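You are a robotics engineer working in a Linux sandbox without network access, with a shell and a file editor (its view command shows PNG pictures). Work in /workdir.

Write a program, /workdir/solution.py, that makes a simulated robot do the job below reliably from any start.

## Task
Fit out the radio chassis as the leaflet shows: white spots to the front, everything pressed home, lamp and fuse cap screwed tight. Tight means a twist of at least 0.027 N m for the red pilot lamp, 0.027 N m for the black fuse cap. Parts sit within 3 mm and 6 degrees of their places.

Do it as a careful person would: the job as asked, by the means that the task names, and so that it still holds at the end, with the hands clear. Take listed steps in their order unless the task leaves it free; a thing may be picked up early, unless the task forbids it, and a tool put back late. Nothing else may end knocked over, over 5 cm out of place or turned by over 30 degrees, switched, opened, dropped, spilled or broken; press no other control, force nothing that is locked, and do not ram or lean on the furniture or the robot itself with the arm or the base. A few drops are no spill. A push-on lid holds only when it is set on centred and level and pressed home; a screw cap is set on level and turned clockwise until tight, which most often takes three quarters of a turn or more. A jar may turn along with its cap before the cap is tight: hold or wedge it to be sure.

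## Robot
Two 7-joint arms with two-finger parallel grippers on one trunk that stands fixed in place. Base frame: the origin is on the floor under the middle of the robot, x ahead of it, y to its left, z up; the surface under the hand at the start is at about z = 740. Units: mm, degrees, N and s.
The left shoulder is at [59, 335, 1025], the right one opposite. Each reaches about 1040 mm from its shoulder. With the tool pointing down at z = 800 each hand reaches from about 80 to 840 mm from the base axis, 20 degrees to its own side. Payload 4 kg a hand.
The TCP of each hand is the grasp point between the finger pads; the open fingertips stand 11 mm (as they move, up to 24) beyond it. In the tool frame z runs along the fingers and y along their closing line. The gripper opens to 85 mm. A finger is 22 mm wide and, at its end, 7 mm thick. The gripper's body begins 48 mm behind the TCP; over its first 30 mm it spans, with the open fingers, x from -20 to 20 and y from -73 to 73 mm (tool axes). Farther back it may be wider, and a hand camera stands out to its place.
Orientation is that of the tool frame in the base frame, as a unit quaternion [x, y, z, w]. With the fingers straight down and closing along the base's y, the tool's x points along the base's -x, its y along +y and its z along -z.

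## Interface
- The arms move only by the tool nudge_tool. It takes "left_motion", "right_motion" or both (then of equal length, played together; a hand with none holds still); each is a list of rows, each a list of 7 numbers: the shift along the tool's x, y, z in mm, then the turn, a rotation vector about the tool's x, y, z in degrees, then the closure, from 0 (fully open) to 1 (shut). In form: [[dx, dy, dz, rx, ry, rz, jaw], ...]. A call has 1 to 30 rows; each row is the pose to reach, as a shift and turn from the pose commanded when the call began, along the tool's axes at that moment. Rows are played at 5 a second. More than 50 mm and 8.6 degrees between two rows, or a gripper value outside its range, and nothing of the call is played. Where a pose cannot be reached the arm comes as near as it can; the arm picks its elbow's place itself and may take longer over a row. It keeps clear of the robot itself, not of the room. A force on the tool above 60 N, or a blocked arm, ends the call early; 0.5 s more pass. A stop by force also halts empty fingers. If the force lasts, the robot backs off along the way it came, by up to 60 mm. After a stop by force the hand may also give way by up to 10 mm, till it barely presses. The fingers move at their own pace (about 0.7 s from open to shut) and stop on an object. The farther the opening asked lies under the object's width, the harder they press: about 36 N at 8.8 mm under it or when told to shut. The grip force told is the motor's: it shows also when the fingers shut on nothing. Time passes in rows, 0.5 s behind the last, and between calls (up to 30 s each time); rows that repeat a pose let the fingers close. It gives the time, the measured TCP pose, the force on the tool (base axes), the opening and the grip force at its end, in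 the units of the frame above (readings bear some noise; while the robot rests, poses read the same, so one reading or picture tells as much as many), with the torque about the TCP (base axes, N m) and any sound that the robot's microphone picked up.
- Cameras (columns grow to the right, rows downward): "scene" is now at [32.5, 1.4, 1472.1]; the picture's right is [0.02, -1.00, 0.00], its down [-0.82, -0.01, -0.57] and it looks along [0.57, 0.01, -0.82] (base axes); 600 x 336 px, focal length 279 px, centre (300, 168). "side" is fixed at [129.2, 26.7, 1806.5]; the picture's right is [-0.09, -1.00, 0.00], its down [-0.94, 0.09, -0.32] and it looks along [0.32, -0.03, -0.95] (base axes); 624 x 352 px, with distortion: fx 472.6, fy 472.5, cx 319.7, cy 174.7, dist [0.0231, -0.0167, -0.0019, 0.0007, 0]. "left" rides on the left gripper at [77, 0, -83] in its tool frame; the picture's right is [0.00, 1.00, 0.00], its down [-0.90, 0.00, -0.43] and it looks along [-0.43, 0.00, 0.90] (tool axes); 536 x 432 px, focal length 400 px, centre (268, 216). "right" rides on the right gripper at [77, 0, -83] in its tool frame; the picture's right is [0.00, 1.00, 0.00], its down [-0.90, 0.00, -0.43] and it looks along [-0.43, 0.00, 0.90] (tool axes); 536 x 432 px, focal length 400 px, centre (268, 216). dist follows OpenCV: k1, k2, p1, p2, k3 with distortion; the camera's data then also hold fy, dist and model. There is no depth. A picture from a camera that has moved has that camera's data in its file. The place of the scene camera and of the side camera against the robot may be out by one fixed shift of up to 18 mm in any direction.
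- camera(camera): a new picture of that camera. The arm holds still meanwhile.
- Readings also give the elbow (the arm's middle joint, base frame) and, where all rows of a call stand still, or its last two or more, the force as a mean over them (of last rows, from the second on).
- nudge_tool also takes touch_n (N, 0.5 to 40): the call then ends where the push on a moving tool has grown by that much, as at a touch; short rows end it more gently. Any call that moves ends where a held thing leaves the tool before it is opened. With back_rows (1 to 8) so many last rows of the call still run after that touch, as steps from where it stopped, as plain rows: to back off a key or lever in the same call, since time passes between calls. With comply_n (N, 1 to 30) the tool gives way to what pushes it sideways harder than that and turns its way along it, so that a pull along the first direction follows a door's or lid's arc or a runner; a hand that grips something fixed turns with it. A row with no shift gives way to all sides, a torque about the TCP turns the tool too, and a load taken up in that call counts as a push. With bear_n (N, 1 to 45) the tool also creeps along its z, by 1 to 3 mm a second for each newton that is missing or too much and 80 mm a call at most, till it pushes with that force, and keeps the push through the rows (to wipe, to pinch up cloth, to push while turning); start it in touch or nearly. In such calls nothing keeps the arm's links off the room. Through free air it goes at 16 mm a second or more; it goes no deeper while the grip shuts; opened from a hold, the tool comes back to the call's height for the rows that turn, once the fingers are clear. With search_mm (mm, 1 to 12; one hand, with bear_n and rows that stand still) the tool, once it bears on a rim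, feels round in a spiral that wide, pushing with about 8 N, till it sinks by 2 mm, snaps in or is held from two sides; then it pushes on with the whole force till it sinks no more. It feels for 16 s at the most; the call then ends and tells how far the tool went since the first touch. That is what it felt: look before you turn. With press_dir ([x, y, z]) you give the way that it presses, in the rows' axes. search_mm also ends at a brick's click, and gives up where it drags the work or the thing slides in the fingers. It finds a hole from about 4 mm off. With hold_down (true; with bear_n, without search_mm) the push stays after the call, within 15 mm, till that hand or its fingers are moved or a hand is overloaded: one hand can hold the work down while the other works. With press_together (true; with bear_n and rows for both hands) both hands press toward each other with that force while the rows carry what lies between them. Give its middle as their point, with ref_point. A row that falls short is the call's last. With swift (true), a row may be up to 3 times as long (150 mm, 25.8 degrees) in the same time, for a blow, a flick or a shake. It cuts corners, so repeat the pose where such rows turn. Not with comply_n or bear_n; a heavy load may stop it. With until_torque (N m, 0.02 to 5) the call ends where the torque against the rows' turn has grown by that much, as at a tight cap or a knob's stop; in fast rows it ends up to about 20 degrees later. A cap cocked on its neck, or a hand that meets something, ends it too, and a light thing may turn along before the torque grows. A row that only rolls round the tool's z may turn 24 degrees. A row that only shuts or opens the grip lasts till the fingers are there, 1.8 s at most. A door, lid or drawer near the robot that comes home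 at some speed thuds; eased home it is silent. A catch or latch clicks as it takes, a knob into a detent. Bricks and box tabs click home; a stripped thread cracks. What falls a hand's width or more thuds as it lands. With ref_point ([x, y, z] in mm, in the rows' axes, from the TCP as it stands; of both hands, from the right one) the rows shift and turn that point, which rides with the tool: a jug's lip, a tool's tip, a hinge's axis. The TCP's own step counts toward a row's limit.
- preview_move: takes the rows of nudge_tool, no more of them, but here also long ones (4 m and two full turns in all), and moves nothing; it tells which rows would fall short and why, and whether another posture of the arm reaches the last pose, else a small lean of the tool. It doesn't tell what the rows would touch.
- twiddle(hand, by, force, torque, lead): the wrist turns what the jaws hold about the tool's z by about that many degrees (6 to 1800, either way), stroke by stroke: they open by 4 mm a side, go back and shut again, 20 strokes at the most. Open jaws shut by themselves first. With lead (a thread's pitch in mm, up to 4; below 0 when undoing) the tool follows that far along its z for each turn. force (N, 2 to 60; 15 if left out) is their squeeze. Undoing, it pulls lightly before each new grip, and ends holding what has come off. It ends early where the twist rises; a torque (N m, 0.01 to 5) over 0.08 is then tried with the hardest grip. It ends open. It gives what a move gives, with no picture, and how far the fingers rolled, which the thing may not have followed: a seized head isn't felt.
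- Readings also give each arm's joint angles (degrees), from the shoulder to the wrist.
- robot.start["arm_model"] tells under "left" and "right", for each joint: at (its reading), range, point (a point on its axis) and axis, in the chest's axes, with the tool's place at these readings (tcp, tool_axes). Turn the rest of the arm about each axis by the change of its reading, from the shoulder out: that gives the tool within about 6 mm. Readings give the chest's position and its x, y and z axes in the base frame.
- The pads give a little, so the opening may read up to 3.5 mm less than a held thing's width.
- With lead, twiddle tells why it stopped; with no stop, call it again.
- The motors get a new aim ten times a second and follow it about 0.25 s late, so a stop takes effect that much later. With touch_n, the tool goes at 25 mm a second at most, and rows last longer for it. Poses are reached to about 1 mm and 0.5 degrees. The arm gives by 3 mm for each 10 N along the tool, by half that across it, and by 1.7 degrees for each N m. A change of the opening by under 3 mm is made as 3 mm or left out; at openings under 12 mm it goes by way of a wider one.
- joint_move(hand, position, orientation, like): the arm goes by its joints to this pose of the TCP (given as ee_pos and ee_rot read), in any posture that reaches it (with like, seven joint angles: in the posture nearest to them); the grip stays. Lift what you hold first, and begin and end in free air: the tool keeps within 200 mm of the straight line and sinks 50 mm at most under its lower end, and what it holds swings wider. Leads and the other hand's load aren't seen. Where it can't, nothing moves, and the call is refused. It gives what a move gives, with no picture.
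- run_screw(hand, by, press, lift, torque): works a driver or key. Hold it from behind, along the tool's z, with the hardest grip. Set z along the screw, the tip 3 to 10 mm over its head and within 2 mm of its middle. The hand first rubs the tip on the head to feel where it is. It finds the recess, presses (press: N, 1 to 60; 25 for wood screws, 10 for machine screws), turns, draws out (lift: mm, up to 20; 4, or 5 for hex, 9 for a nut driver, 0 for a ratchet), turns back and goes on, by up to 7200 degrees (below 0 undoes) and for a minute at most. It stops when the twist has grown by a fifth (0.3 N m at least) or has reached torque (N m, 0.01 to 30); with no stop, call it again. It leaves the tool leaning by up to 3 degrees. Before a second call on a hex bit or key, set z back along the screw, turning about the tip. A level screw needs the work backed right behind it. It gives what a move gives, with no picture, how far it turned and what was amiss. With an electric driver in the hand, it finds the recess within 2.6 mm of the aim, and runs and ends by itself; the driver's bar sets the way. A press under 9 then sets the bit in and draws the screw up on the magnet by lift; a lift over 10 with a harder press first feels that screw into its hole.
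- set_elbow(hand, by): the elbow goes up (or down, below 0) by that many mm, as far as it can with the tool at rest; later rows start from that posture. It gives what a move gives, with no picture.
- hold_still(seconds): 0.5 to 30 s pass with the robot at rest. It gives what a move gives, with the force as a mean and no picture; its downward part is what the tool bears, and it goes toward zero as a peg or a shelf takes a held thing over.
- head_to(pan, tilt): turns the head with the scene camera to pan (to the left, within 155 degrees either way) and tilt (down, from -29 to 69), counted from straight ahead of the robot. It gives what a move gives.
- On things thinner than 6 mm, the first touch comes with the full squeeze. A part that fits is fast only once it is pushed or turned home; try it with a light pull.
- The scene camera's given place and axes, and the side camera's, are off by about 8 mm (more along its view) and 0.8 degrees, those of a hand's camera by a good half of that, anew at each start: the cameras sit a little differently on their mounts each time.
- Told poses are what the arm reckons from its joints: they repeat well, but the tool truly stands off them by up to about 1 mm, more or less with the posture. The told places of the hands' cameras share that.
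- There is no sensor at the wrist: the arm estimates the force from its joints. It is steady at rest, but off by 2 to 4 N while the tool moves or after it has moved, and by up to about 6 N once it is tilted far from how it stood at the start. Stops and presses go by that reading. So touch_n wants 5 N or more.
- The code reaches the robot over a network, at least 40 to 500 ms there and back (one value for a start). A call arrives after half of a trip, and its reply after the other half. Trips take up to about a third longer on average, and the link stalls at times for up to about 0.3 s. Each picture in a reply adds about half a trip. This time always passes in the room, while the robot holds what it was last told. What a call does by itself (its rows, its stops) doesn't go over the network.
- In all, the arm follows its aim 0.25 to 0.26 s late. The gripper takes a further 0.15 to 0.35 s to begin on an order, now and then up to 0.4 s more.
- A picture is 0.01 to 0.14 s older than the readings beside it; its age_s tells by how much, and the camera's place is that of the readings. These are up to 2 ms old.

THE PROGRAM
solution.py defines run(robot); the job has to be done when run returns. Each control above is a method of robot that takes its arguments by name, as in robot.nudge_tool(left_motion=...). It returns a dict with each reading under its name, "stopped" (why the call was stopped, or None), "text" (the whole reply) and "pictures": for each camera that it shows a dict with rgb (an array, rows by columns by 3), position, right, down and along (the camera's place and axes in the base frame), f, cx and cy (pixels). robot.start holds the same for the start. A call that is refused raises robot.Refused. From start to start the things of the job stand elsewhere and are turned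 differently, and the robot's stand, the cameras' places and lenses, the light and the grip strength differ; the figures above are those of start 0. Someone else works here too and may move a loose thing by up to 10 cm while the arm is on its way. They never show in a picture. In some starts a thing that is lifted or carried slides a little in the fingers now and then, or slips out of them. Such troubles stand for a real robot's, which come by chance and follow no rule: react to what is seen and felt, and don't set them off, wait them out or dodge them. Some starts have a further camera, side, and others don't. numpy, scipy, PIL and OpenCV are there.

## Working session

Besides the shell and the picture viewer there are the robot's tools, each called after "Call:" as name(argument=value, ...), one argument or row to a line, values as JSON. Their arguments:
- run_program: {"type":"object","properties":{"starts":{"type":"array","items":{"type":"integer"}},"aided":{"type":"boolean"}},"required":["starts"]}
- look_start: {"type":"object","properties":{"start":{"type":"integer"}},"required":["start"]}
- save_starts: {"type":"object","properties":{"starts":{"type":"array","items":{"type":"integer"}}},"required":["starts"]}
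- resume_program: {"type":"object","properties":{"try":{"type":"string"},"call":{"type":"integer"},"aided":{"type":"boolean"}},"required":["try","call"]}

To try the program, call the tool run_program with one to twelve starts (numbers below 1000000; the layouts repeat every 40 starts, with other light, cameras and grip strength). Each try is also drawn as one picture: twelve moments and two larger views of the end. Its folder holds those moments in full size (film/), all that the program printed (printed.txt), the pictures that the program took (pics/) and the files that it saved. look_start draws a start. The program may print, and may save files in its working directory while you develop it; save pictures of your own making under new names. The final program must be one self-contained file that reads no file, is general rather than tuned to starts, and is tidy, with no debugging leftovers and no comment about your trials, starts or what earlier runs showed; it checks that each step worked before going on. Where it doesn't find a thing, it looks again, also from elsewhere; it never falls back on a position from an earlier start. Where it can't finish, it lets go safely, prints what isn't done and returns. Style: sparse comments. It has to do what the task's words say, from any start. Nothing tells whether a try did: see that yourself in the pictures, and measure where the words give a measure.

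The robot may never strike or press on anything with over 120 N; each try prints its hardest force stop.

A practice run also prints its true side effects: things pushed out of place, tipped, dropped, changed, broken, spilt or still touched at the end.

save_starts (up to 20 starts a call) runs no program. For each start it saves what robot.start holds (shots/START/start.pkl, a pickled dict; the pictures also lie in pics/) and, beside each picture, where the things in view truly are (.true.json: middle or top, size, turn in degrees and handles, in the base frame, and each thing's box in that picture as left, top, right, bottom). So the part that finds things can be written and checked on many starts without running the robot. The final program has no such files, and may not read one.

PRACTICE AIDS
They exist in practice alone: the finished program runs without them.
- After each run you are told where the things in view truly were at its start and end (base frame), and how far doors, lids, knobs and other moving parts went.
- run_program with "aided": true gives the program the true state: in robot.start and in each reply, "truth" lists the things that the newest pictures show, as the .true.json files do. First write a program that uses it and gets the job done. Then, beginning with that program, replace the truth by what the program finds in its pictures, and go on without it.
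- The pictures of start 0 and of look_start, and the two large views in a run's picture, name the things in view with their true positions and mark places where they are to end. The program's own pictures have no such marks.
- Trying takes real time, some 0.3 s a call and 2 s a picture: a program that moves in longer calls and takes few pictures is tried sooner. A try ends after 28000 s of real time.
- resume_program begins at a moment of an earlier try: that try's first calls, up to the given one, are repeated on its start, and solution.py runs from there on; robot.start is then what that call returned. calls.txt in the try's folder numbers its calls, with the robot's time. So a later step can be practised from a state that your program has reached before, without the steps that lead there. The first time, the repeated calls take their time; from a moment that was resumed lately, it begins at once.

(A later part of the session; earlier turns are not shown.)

```bash
cd /workdir && cat src/b_arm.py src/f_plan.py
```

```text
# ---------------------------------------------------------------- the arms

def tilt_and_spin(pose):
    """A tool's lean from straight down, as a level rotation vector, and its turn about the vertical."""
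    axis = np.cross(pose[:3, 2], UP)
    tilt = unit(axis) * (180 - lean(pose))
    return np.r_[tilt[:2], bearing((turned(-tilt) @ pose)[:3, 0])]


def zyz_angles(pose):
    return np.array([bearing(pose[:, 2]), lean(pose), bearing(pose[2, :2] * [-1, 1])])


def tool_pose(position, angles):
    return shift(*position) @ turned([angles[0], angles[1], 0]) @ rz(angles[2]) @ rx(180)


def between(start, goal, step=40.0, turn=0.0):
    """Poses a row apart along a straight line; the spin goes the way that is nearest to turn."""
    first, move = tilt_and_spin(start), goal[:3, 3] - start[:3, 3]
    change = tilt_and_spin(goal) - first
    change[2] = turn + wrap(change[2] - turn)
    count = max(np.linalg.norm(move) / step, (np.linalg.norm(change) + 0.4 * np.linalg.norm(change[:2])) / 8.3)
    shares = np.linspace(0, 1, int(np.ceil(count - 1e-4)) + 1)[1:]
    return [tool_pose(start[:3, 3] + share * move, first + share * change) for share in shares]


class Arm:
    def __init__(self, robot, side):
        self.robot, self.side, self.sign = robot, side, 1 if side == "left" else -1
        self.reply = robot.start
        model = robot.start["arm_model"][side]
        joints = np.array(model["point"]) + robot.start["chest position"]
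        self.shoulder = joints[1]
        self.upper, self.fore = np.linalg.norm(joints[3] - joints[1]), np.linalg.norm(joints[5] - joints[3])
        self.hand = np.linalg.norm(np.subtract(model["tcp"], model["point"][5]))
        self.flange = np.eye(4)
        self.flange[:3, :3] = self.forward(model["at"])[:3, :3].T @ np.transpose(model["tool_axes"])
        self.aim = self.pose
        self.jaw = 0.0
        self.sounds = ""
        self.load = self.grasp = None
        self.mount_error = np.zeros(6)
        self.gain = np.ones(3)

    @property
    def pose(self):
        pose = shift(*self.reply[self.side + "_ee_pos"])
        pose[:3, :3] = Rotation.from_quat(self.reply[self.side + "_ee_rot"]).as_matrix()
        return pose

    @property
    def joints(self):
        return np.array(self.reply[self.side + "_joint angles"])

    @property
    def opening(self):
        return self.reply[self.side + "_grip_width"]

    @property
    def force(self):
        return np.array(self.reply[self.side + "_force"])

    def forward(self, q):
        s = self.sign
        elbow = shift(*self.shoulder) @ rz(-s * q[0]) @ ry(q[1]) @ rz(s * q[2]) @ shift(z=self.upper)
        wrist = elbow @ ry(q[3]) @ shift(z=self.fore)
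        return wrist @ rz(s * q[4]) @ ry(q[5]) @ rz(s * q[6]) @ shift(z=self.hand) @ self.flange

    def slack(self, pose):
        """How much farther the wrist could be from the shoulder."""
        return self.upper + self.fore - 10 - np.linalg.norm(to_world(pose, -self.hand * UP) - self.shoulder)

    def posture(self, pose):
        """Joint angles for a pose, with the elbow up and room left in every joint, or None."""
        span = to_world(pose, -self.hand * UP) - self.shoulder
        d, a, b, s = np.linalg.norm(span), self.upper, self.fore, self.sign
        if self.slack(pose) < 0 or d < 275 or span[0] < 60:
            return None
        bend = np.degrees(np.arccos((d * d - a * a - b * b) / (2 * a * b)))
        pitch = np.degrees(np.arccos(span[2] / d) - np.arccos((d * d + a * a - b * b) / (2 * a * d)))
        for swivel in (0, -12, 12, -25, 25) if pitch > 12 else (0,):
            upper = turned(unit(span) * s * swivel) @ rz(bearing(span)) @ ry(pitch)
            q = zyz_angles(upper) * [-s, 1, s] if swivel else [-s * bearing(span), pitch, 0.0]
            w = zyz_angles((upper @ ry(bend)).T @ pose @ self.flange.T) * [s, 1, s]
            if abs(w[0]) < 150 and 14 < w[1] < 111 and abs(w[2]) < 164:
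                return np.r_[q, bend, w]
        return None

    def effort(self, pose):
        return abs(self.posture(pose)[6] - self.joints[6])

    def call(self, tool, **arguments):
        try:
            self.reply = getattr(self.robot, tool)(**arguments)
        except self.robot.Refused as refusal:
            raise Trouble(f"{tool} was refused: {refusal}") from None
        self.sounds += " " + str(self.reply.get("heard", ""))
        if self.load:
            self.load.pose = self.pose @ inverse(self.grasp)
            if self.opening < 9:
                self.load.sure, self.load, self.aim = False, None, self.pose
                raise Trouble("it slipped out of the fingers")
        return self.reply["stopped"]

    def play(self, poses, **options):
        """Runs through the poses; returns why it stopped early, or None."""
        for first in range(0, len(poses), 21):
            steps = inverse(self.aim) @ np.array(poses[first:first + 21])
            turns = Rotation.from_matrix(steps[:, :3, :3]).as_rotvec(degrees=True)
            rows = np.c_[steps[:, :3, 3], turns, [self.jaw] * len(steps)].round(4).tolist()
            stopped = self.call("nudge_tool", **{self.side + "_motion": rows}, **options)
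            self.aim = self.pose if stopped or "bear_n" in options else poses[first + len(rows) - 1]
            if stopped:
                return stopped
        return None

    def line(self, goal, step=35.0, **options):
        return self.play(between(self.aim, goal, step), **options)

    def trim(self, goal):
        """Takes out what the tool stands off a goal that it was sent to."""
        miss = (goal - self.pose)[:3, 3]
        if np.linalg.norm(miss[:2]) > 0.35:
            self.play([shift(*miss) @ self.aim])

    def push(self, depth, force):
        return self.line(shift(z=-depth) @ self.aim, 1.5, touch_n=force)

    def bear(self, pose, point, force, sway=0.0):
        """Pushes straight down at a point, with the tool at the pose; sway is the radius of a wiggle.

        The arm gives at its wrist, elbow and shoulder, so it is aimed beyond the pose by as much.
        """
        push, elbow = -force * UP, np.array(self.reply[self.side + "_elbow"])
        hinge = unit(np.cross(elbow - self.shoulder, to_world(pose, -self.hand * UP) - elbow))
        for pivot, give in ((pose[:3, 3], 1.7 * np.eye(3)), (elbow, 0.042 * np.outer(hinge, hinge)),
                            (self.shoulder, 0.065 * np.eye(3))):
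            pose = shift(*pivot) @ turned(give @ np.cross(point - pivot, push) / 1000) @ shift(*-pivot) @ pose
        pose = shift(*0.15 * (push + push @ pose[:3, 2] * pose[:3, 2])) @ pose
        poses = between(self.aim, pose, 2.2)
        poses += [shift(*offset) @ pose for offset in circle(0, 0, 0, sway, 8)[0] if sway] * 2
        return self.play(poses + [pose])

    def ease(self):
        """Takes the push off a tool that is held back."""
        if np.linalg.norm((self.aim - self.pose)[:3, 3]) > 2.5:
            self.line(self.pose)

    def feel_round(self, radius, force):
        self.play([self.aim] * 2, bear_n=force, search_mm=radius, press_dir=(-self.aim[2, :3]).tolist())

    def set_opening(self, opening):
        jaw = float(np.clip(1 - opening / 85, 0, 1))
        if jaw != self.jaw or abs(self.opening - opening) > 3:
            self.jaw = jaw
            self.play([self.aim])

    def route(self, goal, height):
        """Poses that lead up to the height, across and down to the goal, within the joints' ranges."""
        joints = np.linspace(self.joints, self.posture(goal), 16)
        turn = wrap(np.diff([tilt_and_spin(self.forward(q))[2] for q in joints])).sum()
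        above = [shift(z=max(height - pose[2, 3], 0)) @ pose for pose in (self.aim, goal)]
        poses = between(self.aim, above[0]) + between(*above, turn=turn) + between(above[1], goal)
        for i, pose in enumerate(poses):
            inward = unit((self.shoulder - to_world(pose, -self.hand * UP))[:2])
            poses[i] = shift(*inward * max(-1.2 * self.slack(pose), 0)) @ pose
        return poses

    def swing(self, pose):
        stopped = self.call("joint_move", hand=self.side, like=self.posture(pose).tolist(),
                            position=pose[:3, 3].tolist(),
                            orientation=Rotation.from_matrix(pose[:3, :3]).as_quat().tolist())
        self.aim = self.pose if stopped else pose
        return stopped

    def is_at(self, pose):
        miss = inverse(pose) @ self.pose
        return np.linalg.norm(miss[:3, 3]) < 4 and np.trace(miss[:3, :3]) > 2.998

    def is_twisted(self):
        """Whether the upper arm has wound so far round that straight moves would run into its limits."""
        return self.joints[1] < -10 or abs(self.joints[2]) > 80


# ---------------------------------------------------------------- planning

# purpose: fit (into its socket), stand (upright, to take it anew), lay (where there is more
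# room) or drag (away from a wall). grasp: the tool's pose in the part's frame.
Move = namedtuple("Move", "purpose arm part grasp width opening target cost")
PURPOSES = ("fit", "stand", "lay", "drag")
HOVER = 50.0


def grasp_turns(purpose, part, pose):
    """Turns of the tool in the part's frame that leave the jaws about level, each with its cost."""
    shape, upright = part.shape, abs(pose[2, 2]) > 0.98
    if shape.depth or upright:
        azimuths = range(0, 360, 90 if shape.depth else 15)
    else:
        azimuths = bearing(pose[2]) + np.add.outer([0, 180], [0, 9, -9, 17, -17, 24, -24]).ravel()
    turns = []
    for azimuth, pitch in itertools.product(azimuths, np.arange(-180, 180, 7.5)):
        off_spot = abs(wrap(azimuth + 90)) * (part.period == 360 and purpose == "fit")
        if purpose == "fit" and part.kind == "plug" and (off_spot > 50 or abs(pitch) > 46 or not upright):
            continue
        if purpose == "lay":
            turns.append((0, rz(azimuth) @ ry(pitch) @ rx(180)))
        elif abs(pitch) <= 60:
            turns.append((abs(pitch) + pitch ** 2 / 100 + off_spot / 4, rz(azimuth) @ ry(pitch) @ rx(180)))
    if purpose == "lay" and shape.height < 75:
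        turns += [(40, rz(bearing(pose[2]) + roll) @ ry(90) @ rx(180) @ rz(end))
                  for roll in range(-30, 31, 10) for end in (90, -90)]
    return [(cost + 180 - lean(tool) + 60 * abs(tool[2, 1]), turn) for cost, turn in turns
            if lean(tool := pose @ turn) > 118 and abs(tool[2, 1]) < 0.42]


def lying(shape, pose):
    """The part on its side on a level at the origin, with the same side up as in the pose."""
    roll = bearing(pose[2]) - wrap(bearing(pose[2]), 90) * bool(shape.depth)
    flat = ry(-shape.recline) @ rz(-roll) @ shift(z=-shape.height / 2)
    return shift(z=-to_world(flat, shape.hull)[:, 2].min()) @ flat


def way_out(tool):
    """Up, as nearly as the jaws can go without moving toward what is between them."""
    return unit(UP - tool[2, 1] * tool[:3, 1])


class Planner:
    """Chooses the next move that brings a part nearer to its socket."""

    def __init__(self, bench, arms):
        self.bench, self.arms = bench, arms
        self.failed = []

    def by_distance(self, pose):
        return sorted(self.arms, key=lambda arm: np.linalg.norm(arm.shoulder - pose[:3, 3]))

    def plan(self, part):
        arms = self.by_distance(part.pose)
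        fits = [move for arm in arms if (move := self.cheapest("fit", arm, part, part.pose))]
        if fits:
            return min(fits, key=lambda move: move.cost + 25 * (move.arm is not arms[0]))
        return self.regrasp(part) or self.drag(arms[0], part)

    def regrasp(self, part):
        return next(filter(None, (self.cheapest(purpose, arm, part, part.pose)
                                  for arm in self.by_distance(part.pose) for purpose in ("stand", "lay"))), None)

    def make_room(self, part):
        """A move that takes the nearest loose neighbour out of the way."""
        loose = [other for other in self.bench.parts if other is not part and other.pose is not None and not other.fitted]
        near = sorted((np.linalg.norm(other.centre - part.centre), i) for i, other in enumerate(loose))
        moves = filter(None, (self.regrasp(loose[i]) for distance, i in near if distance < 100))
        return next((move for move in moves if np.linalg.norm(move.target[:2, 3] - part.centre[:2]) > 100), None)

    def leads_on(self, purpose, part, pose):
        arms = self.by_distance(pose)[:1 + (purpose == "stand")]
        return purpose == "fit" or any(self.cheapest(later, arm, part, pose, np.inf)
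                                       for later in PURPOSES[:PURPOSES.index(purpose)] for arm in arms)

    def cheapest(self, purpose, arm, part, pose, margin=3.0):
        """A move whose cost is within the margin of the least, or None."""
        targets = self.targets(purpose, part, pose)
        spin = tilt_and_spin(arm.aim)[2]
        turns = [(cost + abs(wrap(bearing((pose @ turn)[:3, 0]) - spin)) / 40, turn)
                 for cost, turn in grasp_turns(purpose, part, pose)]
        roll = 70 if part.kind == "screw" else 140
        best, limit, leads_on = None, np.inf, {}
        for cost, turn in sorted(turns, key=lambda turn: turn[0]):
            rough = shift(z=part.shape.grips[0]) @ turn @ shift(z=-10)
            if cost >= limit or (cost := cost + self.strain(arm, pose @ rough)) >= limit:
                continue
            ends = []
            for extra, grasp, width, opening in self.grips(part.shape, turn):
                if cost + extra + min(ends, default=[0])[0] >= limit:
                    continue
                start = cost + extra + self.crowding(arm, pose @ grasp, opening, part)
                if start < limit and not ends:
                    ends = sorted((far + self.strain(arm, target @ rough, pose @ rough, roll), i)
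                                  for i, (far, target) in enumerate(targets) if cost + far < limit)
                for end, i in ends:
                    if start + end >= limit or list(leads_on.values()).count(False) > 20:
                        break
                    total = start + end + self.crowding(arm, targets[i][1] @ grasp, opening, part)
                    if total < limit and i not in leads_on:
                        leads_on[i] = self.leads_on(purpose, part, targets[i][1])
                    if total < limit and leads_on[i]:
                        best = Move(purpose, arm, part, grasp, width, opening, targets[i][1], total)
                        limit = total - margin
        return best

    @staticmethod
    def grips(shape, turn):
        """Places of the fingers for a turn of the tool, as (cost, grasp, width, opening)."""
        heights = [shape.height / 2] if abs(turn[2, 1]) > 0.9 else shape.grips
        for rank, height in enumerate(heights):
            body = to_local(shift(z=height) @ turn, shape.hull)
            width = np.ptp(body[np.hypot(body[:, 0], body[:, 2]) < 12, 1])
            for depth, shallow in ((16, 0), (10, 2), (6, 6), (4, 14), (1, 20 if shape.depth else 50)):
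                grasp = shift(z=height) @ turn @ shift(z=depth - tip_length(width))
                for gap, narrow in ((12, 0), (7, 8)):
                    yield 10 * rank + shallow + narrow, grasp, width, min(width + gap, 85)

    def drag(self, arm, part):
        """Sweeps a part that can't be gripped to where it can, with the fingers astride it or shut behind it."""
        bench, shape, centre = self.bench, part.shape, part.centre
        body = to_world(part.pose, shape.hull)
        upper = body[body[:, 2] > body[:, 2].min() + 9]
        least = min(bench.room(upper, but=[part]), 1) - 2
        across = bearing(part.pose[:3, 2]) + np.array([90, -90])
        ways = [(way, True) for way in across] + [(bearing(board.pose[:3, 0]) + turn, False) for board in bench.boards
                                                  for turn in range(0, 360, 45) if board.covers(centre, 60)]
        options = []
        for (way, astride), length in itertools.product(ways, (22, 40, 70, 110)):
            ahead = rz(way)[:3, 0]
            steps = [ahead * step for step in np.linspace(0, length, length // 10 + 1)]
            if not bench.on_table(centre + steps[-1], 45) or any(bench.room(upper + s, but=[part]) < least for s in steps):
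                continue
            opening = 2 * shape.radius + 6 if astride else 0
            tips = centre if astride else centre + ahead * (((body - centre) @ ahead).min() - 18)
            for height, tilt, spin in itertools.product(np.arange(centre[2] - 2, body[:, 2].max() - 4, 2),
                                                        (0, 15, -15, 30, -30), range(90, 450, 180 if astride else 90)):
                tool = tool_pose((*tips[:2], height), (0, 0, way + spin)) @ ry(tilt) @ shift(z=-tip_length(opening))
                cost = self.strain(arm, tool) + length / 3 + 30 * (not astride)
                if cost < np.inf and all(self.crowding(arm, shift(*s) @ tool, opening, part) < np.inf for s in steps):
                    travel = steps[-1] + ahead * 5 * (not astride)
                    options.append(Move("drag", arm, part, inverse(part.pose) @ tool, 0, opening,
                                        shift(*travel) @ part.pose, cost))
                    break
        options.sort(key=lambda move: move.cost)
        return next((move for move in options[:24] if self.leads_on("drag", part, move.target)), next(iter(options), None))

    def strain(self, arm, pose, before=None, roll=140):
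        """The cost of a pose near the limits of the arm or near one that failed; inf if out of reach."""
        above = shift(z=HOVER + 15) @ pose
        if arm.slack(above) < 0:
            return np.inf
        q = arm.posture(pose)
        if q is None or arm.posture(above) is None:
            return np.inf
        excess = [35 - q[5], q[5] - 100, (abs(q[4]) - 70) / 2, (abs(q[6]) - roll) / 2, abs(q[2]) / 4,
                  q[3] - 125, 2 * (q[0] - 56), (15 - arm.slack(above)) / 3]
        cost = np.maximum(excess, 0).sum()
        if before is not None:
            cost += abs(arm.posture(before) - q)[4:].sum() / 25
        return cost + 40 * sum(np.linalg.norm((pose - other)[:3] * [60, 60, 60, 1]) < 25 for other in self.failed)

    def crowding(self, arm, tool, opening, part):
        """The cost of little room for the hand on its way to a pose; inf if it doesn't get there."""
        room = np.inf
        for height in (0, 14, 35):
            room = min(room, self.bench.hand_room(shift(*way_out(tool) * height) @ tool, opening, [part]))
            if room < 1:
                return np.inf
        if any(arm.posture(shift(z=height) @ tool) is None for height in (0, HOVER + 5)):
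            return np.inf
        return 8 * max(2.5 - room, 0) + max(6 - room, 0) / 2

    def targets(self, purpose, part, pose):
        """Poses that the part can be brought to, each with its cost."""
        bench, shape = self.bench, part.shape
        if purpose == "fit":
            return [(0, bench.seat(part, part.home) @ rz(yaw)) for yaw in range(0, 360, part.period or 15)]
        if purpose == "stand" and part.kind == "plug":
            places = [hole for hole in bench.holes()[:-1] if bench.room([hole + 26 * UP], but=[part]) > 24]
            rest = shift(z=-shape.base)
        elif purpose == "stand":
            places, rest = bench.free_places(part, pose[:3, 3]) * (part.kind == "push"), np.eye(4)
        else:
            places, rest = bench.free_places(part, pose[:3, 3]), lying(shape, pose)
        return [(np.linalg.norm(place - pose[:3, 3]) / 40 + np.linalg.norm(place[:2] - [400, 250]) / 40,
                 shift(*place) @ rz(yaw) @ rest) for place in places for yaw in range(0, 360, 20)]
```

```bash
cd /workdir && cat src/g_scout.py src/e_bench.py
```

```text
# ---------------------------------------------------------------- getting about and looking

class Scout:
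    """Moves the hands through free air and keeps the bench up to date from their cameras."""

    def __init__(self, robot):
        self.robot, self.bench = robot, Bench()
        self.left, self.right = self.arms = Arm(robot, "left"), Arm(robot, "right")
        self.active = None

    def travel(self, arm, goal, opening=None):
        if arm.posture(goal) is None:
            raise Trouble("a pose is out of reach")
        if opening is not None and not arm.load:
            arm.jaw = float(1 - opening / 85)
        if not arm.is_at(arm.aim):
            arm.aim = arm.pose

        def room(pose):
            least = self.bench.hand_room(pose, max(arm.opening, 85 * (1 - arm.jaw)), [arm.load])
            if arm.load:
                body = arm.load.shape.hull
                least = min(least, self.bench.room(to_world(pose @ inverse(arm.grasp), body), but=[arm.load]))
            return least

        wanted = min(room(arm.aim) - 1, room(goal) - 1, 22)
        for extra in (0, 25, 50, 80, 120, 170):
            poses = arm.route(goal, max(arm.aim[2, 3], goal[2, 3]) + extra)
            if all(room(pose) >= wanted for pose in poses):
                break
        stopped = arm.play(poses)
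        if not arm.is_at(goal):
            stopped = arm.swing(goal)
        if not arm.is_at(goal):
            raise Trouble(f"the {arm.side} arm fell short: {stopped}")

    def park(self, arm):
        poses = [tool_pose((380, 620 * arm.sign, 1010), (0, 0, tilt_and_spin(arm.aim)[2] + turn))
                 for turn in (0, 60, -60, 120, -120)]
        goal = min((pose for pose in poses if arm.posture(pose) is not None), key=arm.effort)
        self.travel(arm, goal)
        if arm.is_twisted():
            arm.swing(goal)

    def use(self, arm):
        if arm is not self.active:
            self.park(self.right if arm is self.left else self.left)
            self.active = arm

    def viewpoint(self, arm, point, azimuth, seen_at):
        """A tool pose that has the point at seen_at in its frame and the camera toward the azimuth."""
        axis = unit(np.cross(UP, arm.shoulder - point))
        for tilt, back in itertools.product((0, 8, 16, 24, 32, 42, -12, -24), (0, 40)):
            pose = tool_pose(point, (*axis[:2] * tilt, azimuth)) @ shift(*np.negative(seen_at) - back * UP)
            if arm.slack(pose) > 10 and arm.posture(pose) is not None and self.bench.hand_room(pose, 85) > 20:
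                return pose
        return None

    def picture(self, arm):
        picture = self.robot.camera(camera=arm.side)["pictures"][arm.side]
        view = View(picture, arm.mount_error, arm.gain, Blocks(finger_boxes(arm.opening), arm.pose))
        if arm.mount_error.any():
            self.bench.add_table(view)
        return view

    def look_round(self, arm, point, seen_at, count):
        """Views from all sides, taken in one sweep of the wrist."""
        self.use(arm)
        sweeps = []
        for first in np.arange(0, 360 / count, 15):
            poses = [self.viewpoint(arm, point, first + i * 360 / count, seen_at) for i in range(count)]
            sweep = sorted(((arm.posture(pose)[6], pose) for pose in poses if pose is not None), key=lambda s: s[0])
            sweeps += [sweep, sweep[::-1]] if sweep else []
        views = []
        for _, pose in min(sweeps, key=lambda s: abs(s[0][0] - arm.joints[6]) - 360 * len(s), default=[]):
            self.travel(arm, pose, 85)
            views.append(self.picture(arm))
        return views

    def look_from(self, arm, point, azimuth, seen_at, but=()):
        """A view of the point from as near to the azimuth as the arm reaches and nothing hides it."""
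        self.use(arm)
        for turn in sorted(range(-165, 181, 15), key=abs):
            pose = self.viewpoint(arm, point, azimuth + turn, seen_at)
            if pose is not None and not any(solid.hides(point[None], to_world(pose, CAMERA))[0]
                                            for solid in self.bench.solids(but)):
                self.travel(arm, pose, 85)
                return self.picture(arm)
        raise Trouble("there is no place to look from")

    def overview(self):
        """Places the boards roughly from the head camera."""
        bench = self.bench
        for pan, tilt in ((0, 55), (0, 42), (25, 50), (-25, 50), (0, 68)):
            self.robot.head_to(pan=pan, tilt=tilt)
            scene = View(self.robot.camera(camera="scene")["pictures"]["scene"])
            pose, fit = match_board(bench.chassis, [scene], (560, 0), 350, range(0, 360, 5), 6)
            sides = [match_board(bench.tray, [scene], pose[:3, 3] + [0, y, 0], 230, range(0, 180, 6), 6)
                     for y in (330, -330)]
            if fit > 0.42 and min(fit for _, fit in sides) > 0.3:
                bench.chassis.pose, bench.rack.pose, bench.tray.pose = pose, sides[0][0], sides[1][0]
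                scene.correct(np.zeros(6), colour_gain(bench.chassis, [scene]))
                bench.leaflet.pose = find_leaflet([scene], bench.chassis)
                return
        raise Trouble("the chassis, the rack and the tray are not in sight")

    def calibrate(self, arm):
        """Finds, on the chassis, how the hand camera sits on its mount and how it renders colours."""
        chassis = self.bench.chassis
        for height in (150, 175, 130):
            before = chassis.pose
            views = self.look_round(arm, before[:3, 3], (0, 0, height), 4)
            views += self.look_round(arm, before[:3, 3], (-90, 0, height + 70), 2)
            yaws = bearing(before[:3, 0]) + np.arange(-12, 13, 2)
            chassis.pose, _ = match_board(chassis, views, before[:3, 3], 130, yaws, 3)
            mount_error, chassis.pose, miss = calibrate_camera(chassis, views)
            if miss < 0.8:
                for view in views:
                    view.correct(mount_error, arm.gain)
                arm.mount_error, arm.gain = mount_error, colour_gain(chassis, views)
                return
        raise Trouble(f"the chassis is not clear in the {arm.side} hand's camera")

    def sweep(self, arm, board, count):
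        """Looks over the rack or the tray, places it exactly and returns the views."""
        bench, views = self.bench, []
        for height in (290, 250, 320):
            views += self.look_round(arm, board.pose[:3, 3], (0, 0, height), count)
            yaws = bearing(board.pose[:3, 0]) + np.add.outer(np.arange(0, 360, 90), np.arange(-10, 11, 2)).ravel()
            pose, _ = match_board(board, views, board.pose[:3, 3], 80, yaws, 3, [bench.chassis])
            board.pose, support, _ = refine_board(board, pose, views, [bench.chassis])
            if support > 0.4:
                return views
        raise Trouble(f"the {board.name} is not clear in the {arm.side} hand's camera")

    def survey(self):
        bench = self.bench
        for arm in self.arms:
            self.park(arm)
        self.overview()
        rough = bench.chassis.pose
        plugs = [part for part in bench.parts if part.kind == "plug"]
        others = [part for part in bench.parts if part.kind != "plug"]
        for arm, board, count, parts, reach in ((self.left, bench.rack, 6, plugs, 400),
                                                (self.right, bench.tray, 3, others, 260)):
            self.calibrate(arm)
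            views = self.sweep(arm, board, count)
            bench.identify(parts, views, board.pose[:3, 3], reach)
        bench.leaflet.pose = shift(*np.clip((bench.chassis.pose - rough)[:2, 3], -30, 30)) @ bench.leaflet.pose
        for part in bench.parts:
            if not part.sure:
                with suppress(Trouble):
                    self.search(part)

    def nearest_arm(self, point):
        return min(self.arms, key=lambda arm: np.linalg.norm(arm.shoulder - point) - 120 * (arm is self.active))

    def search(self, part):
        """Looks for a part round where it was last, and then over the whole bench."""
        bench = self.bench
        store = bench.rack if part.kind == "plug" else bench.tray
        places = [] if part.pose is None else [(part.centre, 190, 170)]
        places += [(store.pose[:3, 3], 290, 340), (bench.chassis.pose[:3, 3], 230, 300)]
        places += [(place, 230, 220) for place in circle(*store.pose[:3, 3], 200, 4)[0]]
        for place, height, reach in places:
            place = np.r_[place[:2], bench.ground(place)]
            views = self.look_round(self.nearest_arm(place), place, (0, 0, height), 3 if reach < 300 else 5)
            bench.review(views)
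            bench.identify([other for other in bench.parts if not (other.sure or other.fitted)], views, place, reach)
            if part.sure:
                return
        part.pose = None
        raise Trouble("it is nowhere to be seen")

    def confirm(self, part, *views):
        """Takes the part's exact pose from close views; returns whether they show its white spot."""
        pose, merit = self.bench.recognise(part, views, part.centre, 130)
        if merit < 0.35:
            part.sure = False
            raise Trouble("it is not where it was")
        part.is_seen_at(pose)
        if part.period != 360 or lean(pose) > 11:
            return False
        turn = find_spot(part, part.pose, views[-1], self.bench.solids([part]))
        part.pose = part.pose @ rz(turn or 0)
        return turn is not None

    def study(self, part):
        """Looks closely at a lying part, to tell its ends apart, or for the white spot of a standing one."""
        arm = self.nearest_arm(part.centre)
        if lean(part.pose) > 11:
            axis = part.pose[:3, 2]
            sides = bearing(axis * np.copysign(1, -axis[2])) + max(80 - 130 * abs(axis[2]), 35) * np.array([1, -1])
            sides = sorted(sides, key=lambda side: abs(wrap(side - bearing(arm.aim[:3, 0]))))
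            self.confirm(part, *(self.look_from(arm, part.centre, side, (0, 0, 140), [part]) for side in sides))
        front, sides = bearing(-self.bench.rack.pose[:3, 1]), itertools.islice(part.sides, 6)
        while part.period == 360 and lean(part.pose) < 11:
            side = next(sides, None)
            if side is None:
                raise Trouble("its white spot is not to be seen")
            if self.confirm(part, self.look_from(arm, to_world(part.pose, 25 * UP), front + side, (-40, 0, 135), [part])):
                break
        part.studied = True

    @staticmethod
    def check_load(arm, view):
        """Corrects the grasp where the view clearly shows that the part has slid or turned in the fingers."""
        part = arm.load
        plumb = arm.pose @ ry(bearing(-arm.pose[2, 2::-2]))
        still = refine_part(part.shape, part.pose, [view], [], (0.5, 0.3, 0.8, 0.3, 0.5, 0.5), plumb, (4, 3, 2, 1.5))
        fits = [refine_part(part.shape, shift(z=-drop) @ part.pose, [view], [], (1, 0.3, 4, 0.3, 3, 1), plumb,
                            (10, 7, 5, 3, 2, 1.5)) for drop in (0, 4, 8, 13, 19, 26)]

        def slide(pose):
            return np.linalg.norm((pose - part.pose)[:3, 3])

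        seen, support = max(still, *fits, key=lambda fit: fit[1] - slide(fit[0]) / 200)
        if slide(seen) > 2.5 and support > max(still[1] + 0.12, 0.38):
            part.pose = seen
        turn = find_spot(part, seen, view, [], 25) if part.period == 360 and part.studied else None
        if turn is not None and abs(turn) > 4:
            part.pose = part.pose @ rz(turn)
        arm.grasp = inverse(part.pose) @ arm.pose

    def check_board(self, arm, board, view):
        """Follows a board in a view, or in more if it is not where it was; returns how it has moved."""
        before, solids = board.pose, self.bench.solids([self.bench.leaflet])
        board.pose, support, count = refine_board(board, before, [view], solids, (1.5, 1.5, 0.3))
        if support < 0.35 and count > 40 and board is self.bench.chassis:
            views = self.look_round(arm, before[:3, 3], (70, 0, 260), 3)
            pose, _ = match_board(board, views, before[:3, 3], 120, bearing(before[:3, 0]) + np.arange(-40, 41, 2), 3)
            board.pose, _, _ = refine_board(board, pose, views)
        for part in self.bench.parts:
            if part.fitted:
                part.pose = self.bench.seat(part, part.home)
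        return board.pose @ inverse(before)

    def inspect(self):
        """Whether every part is seen in its place; those that are not count as undone again."""
        bench = self.bench
        centre = bench.chassis.pose[:3, 3]
        views = self.look_round(self.nearest_arm(centre), centre, (0, 0, 210), 3)
        for part in bench.parts:
            if bench.is_gone(part, views):
                part.fitted = part.sure = False
        return all(part.fitted for part in bench.parts)


# ---------------------------------------------------------------- the bench

EASE = ("metal", "red", "blue", "green", "yellow", "gold", "orange", "cream", "brown", "grey", "black")


class Bench:
    """What is known of the things on the table."""

    def __init__(self):
        self.chassis, self.rack, self.tray = self.boards = make_boards()
        self.leaflet = make_leaflet()
        self.steps = leaflet_steps()
        self.parts = [part for step in self.steps for part in step]
        self.table = np.zeros((0, 1, 2), np.float32)

    def solids(self, but=()):
        things = (*self.boards, self.leaflet, *self.parts)
        return [thing for thing in things if thing.pose is not None and thing not in but]

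    def room(self, points, margins=0.0, but=()):
        """The least distance from the points to the table and the things on it, if under 25."""
        points, margins = np.asarray(points), np.broadcast_to(margins, len(points))
        least = min((points[:, 2] - TABLE - margins).min(), 25)
        for solid in self.solids(but):
            low, high = solid.bounds()
            near = ((points > low - 30) & (points < high + 30)).all(1)
            if near.any():
                least = min(least, (solid.distance(points[near]) - margins[near]).min())
        return least

    def hand_room(self, pose, opening, but=()):
        points, margins = hand_points(round(opening))
        return self.room(to_world(pose, points), margins, but)

    def ground(self, point):
        return max([TABLE] + [board.top for board in self.boards if board.covers(point)])

    def holes(self):
        return to_world(self.rack.pose, [(x, y, 0) for x, y, _ in RACK_HOLES])

    def free_places(self, part, near, count=8):
        """The nearest level places with room all round for the part."""
        disc = np.concatenate([circle(0, 0, 0, (part.shape.height / 2 + 24) * share, 16)[0] for share in (0.3, 0.65, 1)])
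        grid = level_grid(shift(*near[:2]), (360, 360), 24).reshape(-1, 3)
        places = []
        for place in sorted(grid, key=lambda place: np.linalg.norm(place[:2] - near[:2])):
            if len(places) < count and self.on_table(place, 90):
                place = place + self.ground(place) * UP
                if (all(np.linalg.norm(place - other) > 80 for other in places)
                        and all(np.ptp(1 * board.covers(place + disc)) == 0 for board in self.boards)
                        and not self.chassis.covers(place) and self.room(place + disc + 14 * UP, but=[part]) > 12):
                    places.append(place)
        return places

    def seat(self, part, height, like=None):
        """The part's pose at a height in its socket, facing front or turned like a given pose."""
        yaw = 0 if like is None else bearing(like[:3, 0] @ self.chassis.pose[:3, :3])
        return self.chassis.pose @ shift(*part.socket, height) @ rz(yaw)

    def in_socket(self, part):
        foot = to_local(self.seat(part, part.entry), part.pose[:3, 3])
        return np.hypot(*foot[:2]) < 4 and foot[2] < -2 and lean(part.pose) < 6

    def doubt(self, point):
        """Has the loose parts near a point looked for again."""
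        for part in self.parts:
            part.sure &= part.fitted or part.pose is not None and np.linalg.norm(part.centre - point) > 120

    def add_table(self, view):
        """Widens the table's known outline by the baize that the view shows."""
        baize = cv2.findNonZero(cv2.erode(np.uint8(view.likeness("baize") > 0.85), np.ones((7, 7))))
        if baize is not None:
            points = np.float32(view.on_level(baize[::7], TABLE)[..., :2])
            points = points[np.linalg.norm(points[:, 0] - view.eye[:2], axis=-1) < 600]
            self.table = cv2.convexHull(np.r_[self.table, points]) if len(points) else self.table

    def on_table(self, point, margin=0.0):
        return cv2.pointPolygonTest(self.table, (float(point[0]), float(point[1])), True) > margin

    def matcher(self, part, views, held=False):
        fittings = [box for box in self.chassis.corners[1:] if np.linalg.norm(box.mean(0)[:2] - part.socket) > 5]
        fittings += [circle(x, y, 0, r, 8)[0] for x, y, r, _ in self.chassis.discs if part.kind != "plug"]
        bodies = [*to_world(self.chassis.pose, fittings), *to_world(self.leaflet.pose, self.leaflet.corners)]
        bodies += [to_world(other.pose, other.shape.hull) for other in self.parts
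                   if other is not part and (other.sure or other.fitted)]
        bodies *= not held
        masks = [np.pad(np.ones(view.size[::-1] - 2, np.uint8), 1) for view in views]
        for view, mask in zip(views, masks):
            for body in (*bodies, *to_world(view.fingers.pose, view.fingers.corners)):
                view.paint(mask, body, 0)
        return Matcher(part.shape, views, masks, [self.chassis])

    def resting_poses(self, part, view, pixel):
        """Ways in which the part could rest on the ray through a pixel, as (poses, manner)."""
        for (manner, poses, anchors), level in itertools.product(part.shape.rests, {TABLE, *(b.top for b in self.boards)}):
            for anchor in anchors:
                place = view.on_level(pixel, level + anchor) - anchor * UP
                possible = self.on_table(place, -5) or any(board.covers(place, 60) for board in self.boards)
                if manner == "leaning":
                    possible &= any(board.covers(place, 30) and board.top > level for board in self.boards)
                elif manner == "sunk" and part.kind == "plug":
                    hole = min(self.holes(), key=lambda hole: np.linalg.norm(hole - place))
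                    place, possible = hole, np.linalg.norm(hole - place) < 25
                elif manner == "sunk":
                    possible = self.tray.covers(place)
                if possible and self.ground(place) == level:
                    yield shift(*place) @ poses, manner

    def guesses(self, part, matcher, near, reach):
        """The likeliest resting poses at the patches of the part's colour, as (pose, manner)."""
        rated = {}
        for view, mask in zip(matcher.views, matcher.masks):
            patches = cv2.medianBlur(np.uint8(view.evidence(part.colour) * mask > 0.4), 3)
            _, _, sizes, pixels = cv2.connectedComponentsWithStats(patches)
            within = np.linalg.norm((view.on_level(pixels, TABLE + 35) - near)[:, :2], axis=1) < reach
            for i in [i for i in np.argsort(-sizes[:, 4]) if i and within[i] and sizes[i, 4] > 35][:10]:
                for poses, manner in self.resting_poses(part, view, pixels[i]):
                    place = (*(poses[0, :3, 3] // 6), len(poses), manner)
                    if place not in rated:
                        rating = matcher.rate(poses)
                        rated[place] = rating.max(), poses[rating.argmax()], manner
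        best = []
        for _, pose, manner in sorted(rated.values(), key=lambda guess: -guess[0]):
            if len(best) < 7 and all(np.linalg.norm(pose - other) > 9 for other, _ in best):
                best.append((pose, manner))
        return best

    def manner(self, shape, pose):
        """How a shape in the pose rests: sunk into a hole, level or leaning."""
        tilt = lean(pose)
        height = to_world(pose, shape.hull)[:, 2].min() - self.ground(to_world(pose, shape.middle * UP))
        if tilt < 4 and height < -3:
            return "sunk"
        return "level" if min(tilt, abs(tilt - shape.recline), 180 - tilt) < 4 and height < 3 else "leaning"

    def can_lean(self, part, pose):
        body = to_world(pose, part.shape.hull)
        upper = body[body[:, 2] > self.ground(to_world(pose, part.shape.middle * UP)) + 9]
        return len(upper) == 0 or self.room(upper, but=[part]) < 6 or self.chassis.covers(body).any()

    def oddness(self, part, pose):
        """How unlikely it is that the part rests in the pose."""
        manner, oddness = self.manner(part.shape, pose), 0.1 * (pose[2, 2] < -0.9)
        if manner == "leaning":
            return oddness + (0.04 if self.can_lean(part, pose) else 0.3)
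        return oddness - (0.04 if manner == "sunk" else 0.05 * pose[2, 2] * (part.kind == "push"))

    def recognise(self, part, views, near, reach):
        """The best pose of the part within reach of a point, and its merit from 0 to 1."""
        shape, matcher = part.shape, self.matcher(part, views)
        flip = shift(z=2 * shape.middle) @ ry(180)
        tries = [matcher.improve(pose, manner) for pose, manner in self.guesses(part, matcher, near, reach)]
        tries.sort(key=lambda result: -result[1])
        finalists = [pose for pose, rating in tries[:5] if rating > 0.6 * tries[0][1]]
        if part.sure:
            finalists = [part.pose, *finalists, matcher.improve(part.pose, self.manner(shape, part.pose))[0]]
        for pose in finalists[:2]:
            manner = self.manner(shape, pose)
            variants = [matcher.improve(pose, "leaning")[0]] if manner == "level" and self.can_lean(part, pose) else []
            finalists += variants + [variant @ flip for variant in (pose, *variants) if manner != "sunk"]
        if part.pose is not None and self.in_socket(part):
            finalists += [self.seat(part, height, part.pose) for height in (part.home, part.entry - 5)]
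        best = None, 0.0
        for pose in finalists:
            spread = (2, 2, 2, 4, 4, 4) if self.manner(shape, pose) == "leaning" else (2, 2, 0.3, 0.6, 0.6, 4)
            pose, support = refine_part(shape, pose, views, self.solids([part]), spread)
            rating = matcher.rate(pose[None])[0]
            if part.sure and (part.is_near(pose) or part.is_near(pose @ flip) and not part.studied):
                rating += 0.42
            merit = np.sqrt(max(rating, 0) * support) - self.oddness(part, pose)
            if part.kind == "plug" and lean(pose) > 45:
                merit *= 1 + 0.25 * pins_seen(shape, pose, views, self.solids([part]))
            if part.name in ("clear valve", "grey valve"):
                detail = bulb_detail(shape, pose, views, self.solids([part]))
                merit *= 0.4 if (detail > 0.45 if part.colour == "grey" else detail < 0.25) else 1
            merit -= 0.15 * np.linalg.norm((pose[:3, 3] - near)[:2] / reach) ** 4
            if merit > best[1]:
                best = pose, merit
        return best

    def is_gone(self, part, views):
        """Whether views that ought to show the part where it was show something else."""
        solids = self.solids([part])
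        ends = to_world(part.pose, np.outer([part.shape.middle, part.shape.height], UP))
        views = [view for view in views if view.sees(ends + 5 * UP, solids).all()]
        if not views:
            return False
        pose, support = refine_part(part.shape, part.pose, views, solids, (1.5, 1.5, 0.5, 1, 1, 2), reaches=(4, 2, 1.5))
        return self.matcher(part, views, held=True).rate(pose[None], overrun=0)[0] * support < 0.05

    def review(self, views):
        for part in self.parts:
            part.sure = part.sure and (part.fitted or not self.is_gone(part, views))

    def identify(self, parts, views, near, reach):
        """Places those of the parts that the views show; the easy ones go first and mask the rest."""
        for part in sorted(parts, key=lambda part: (EASE.index(part.colour), -part.shape.height)):
            pose, merit = self.recognise(part, views, near, reach)
            if merit > 0.35:
                part.is_seen_at(pose)
```

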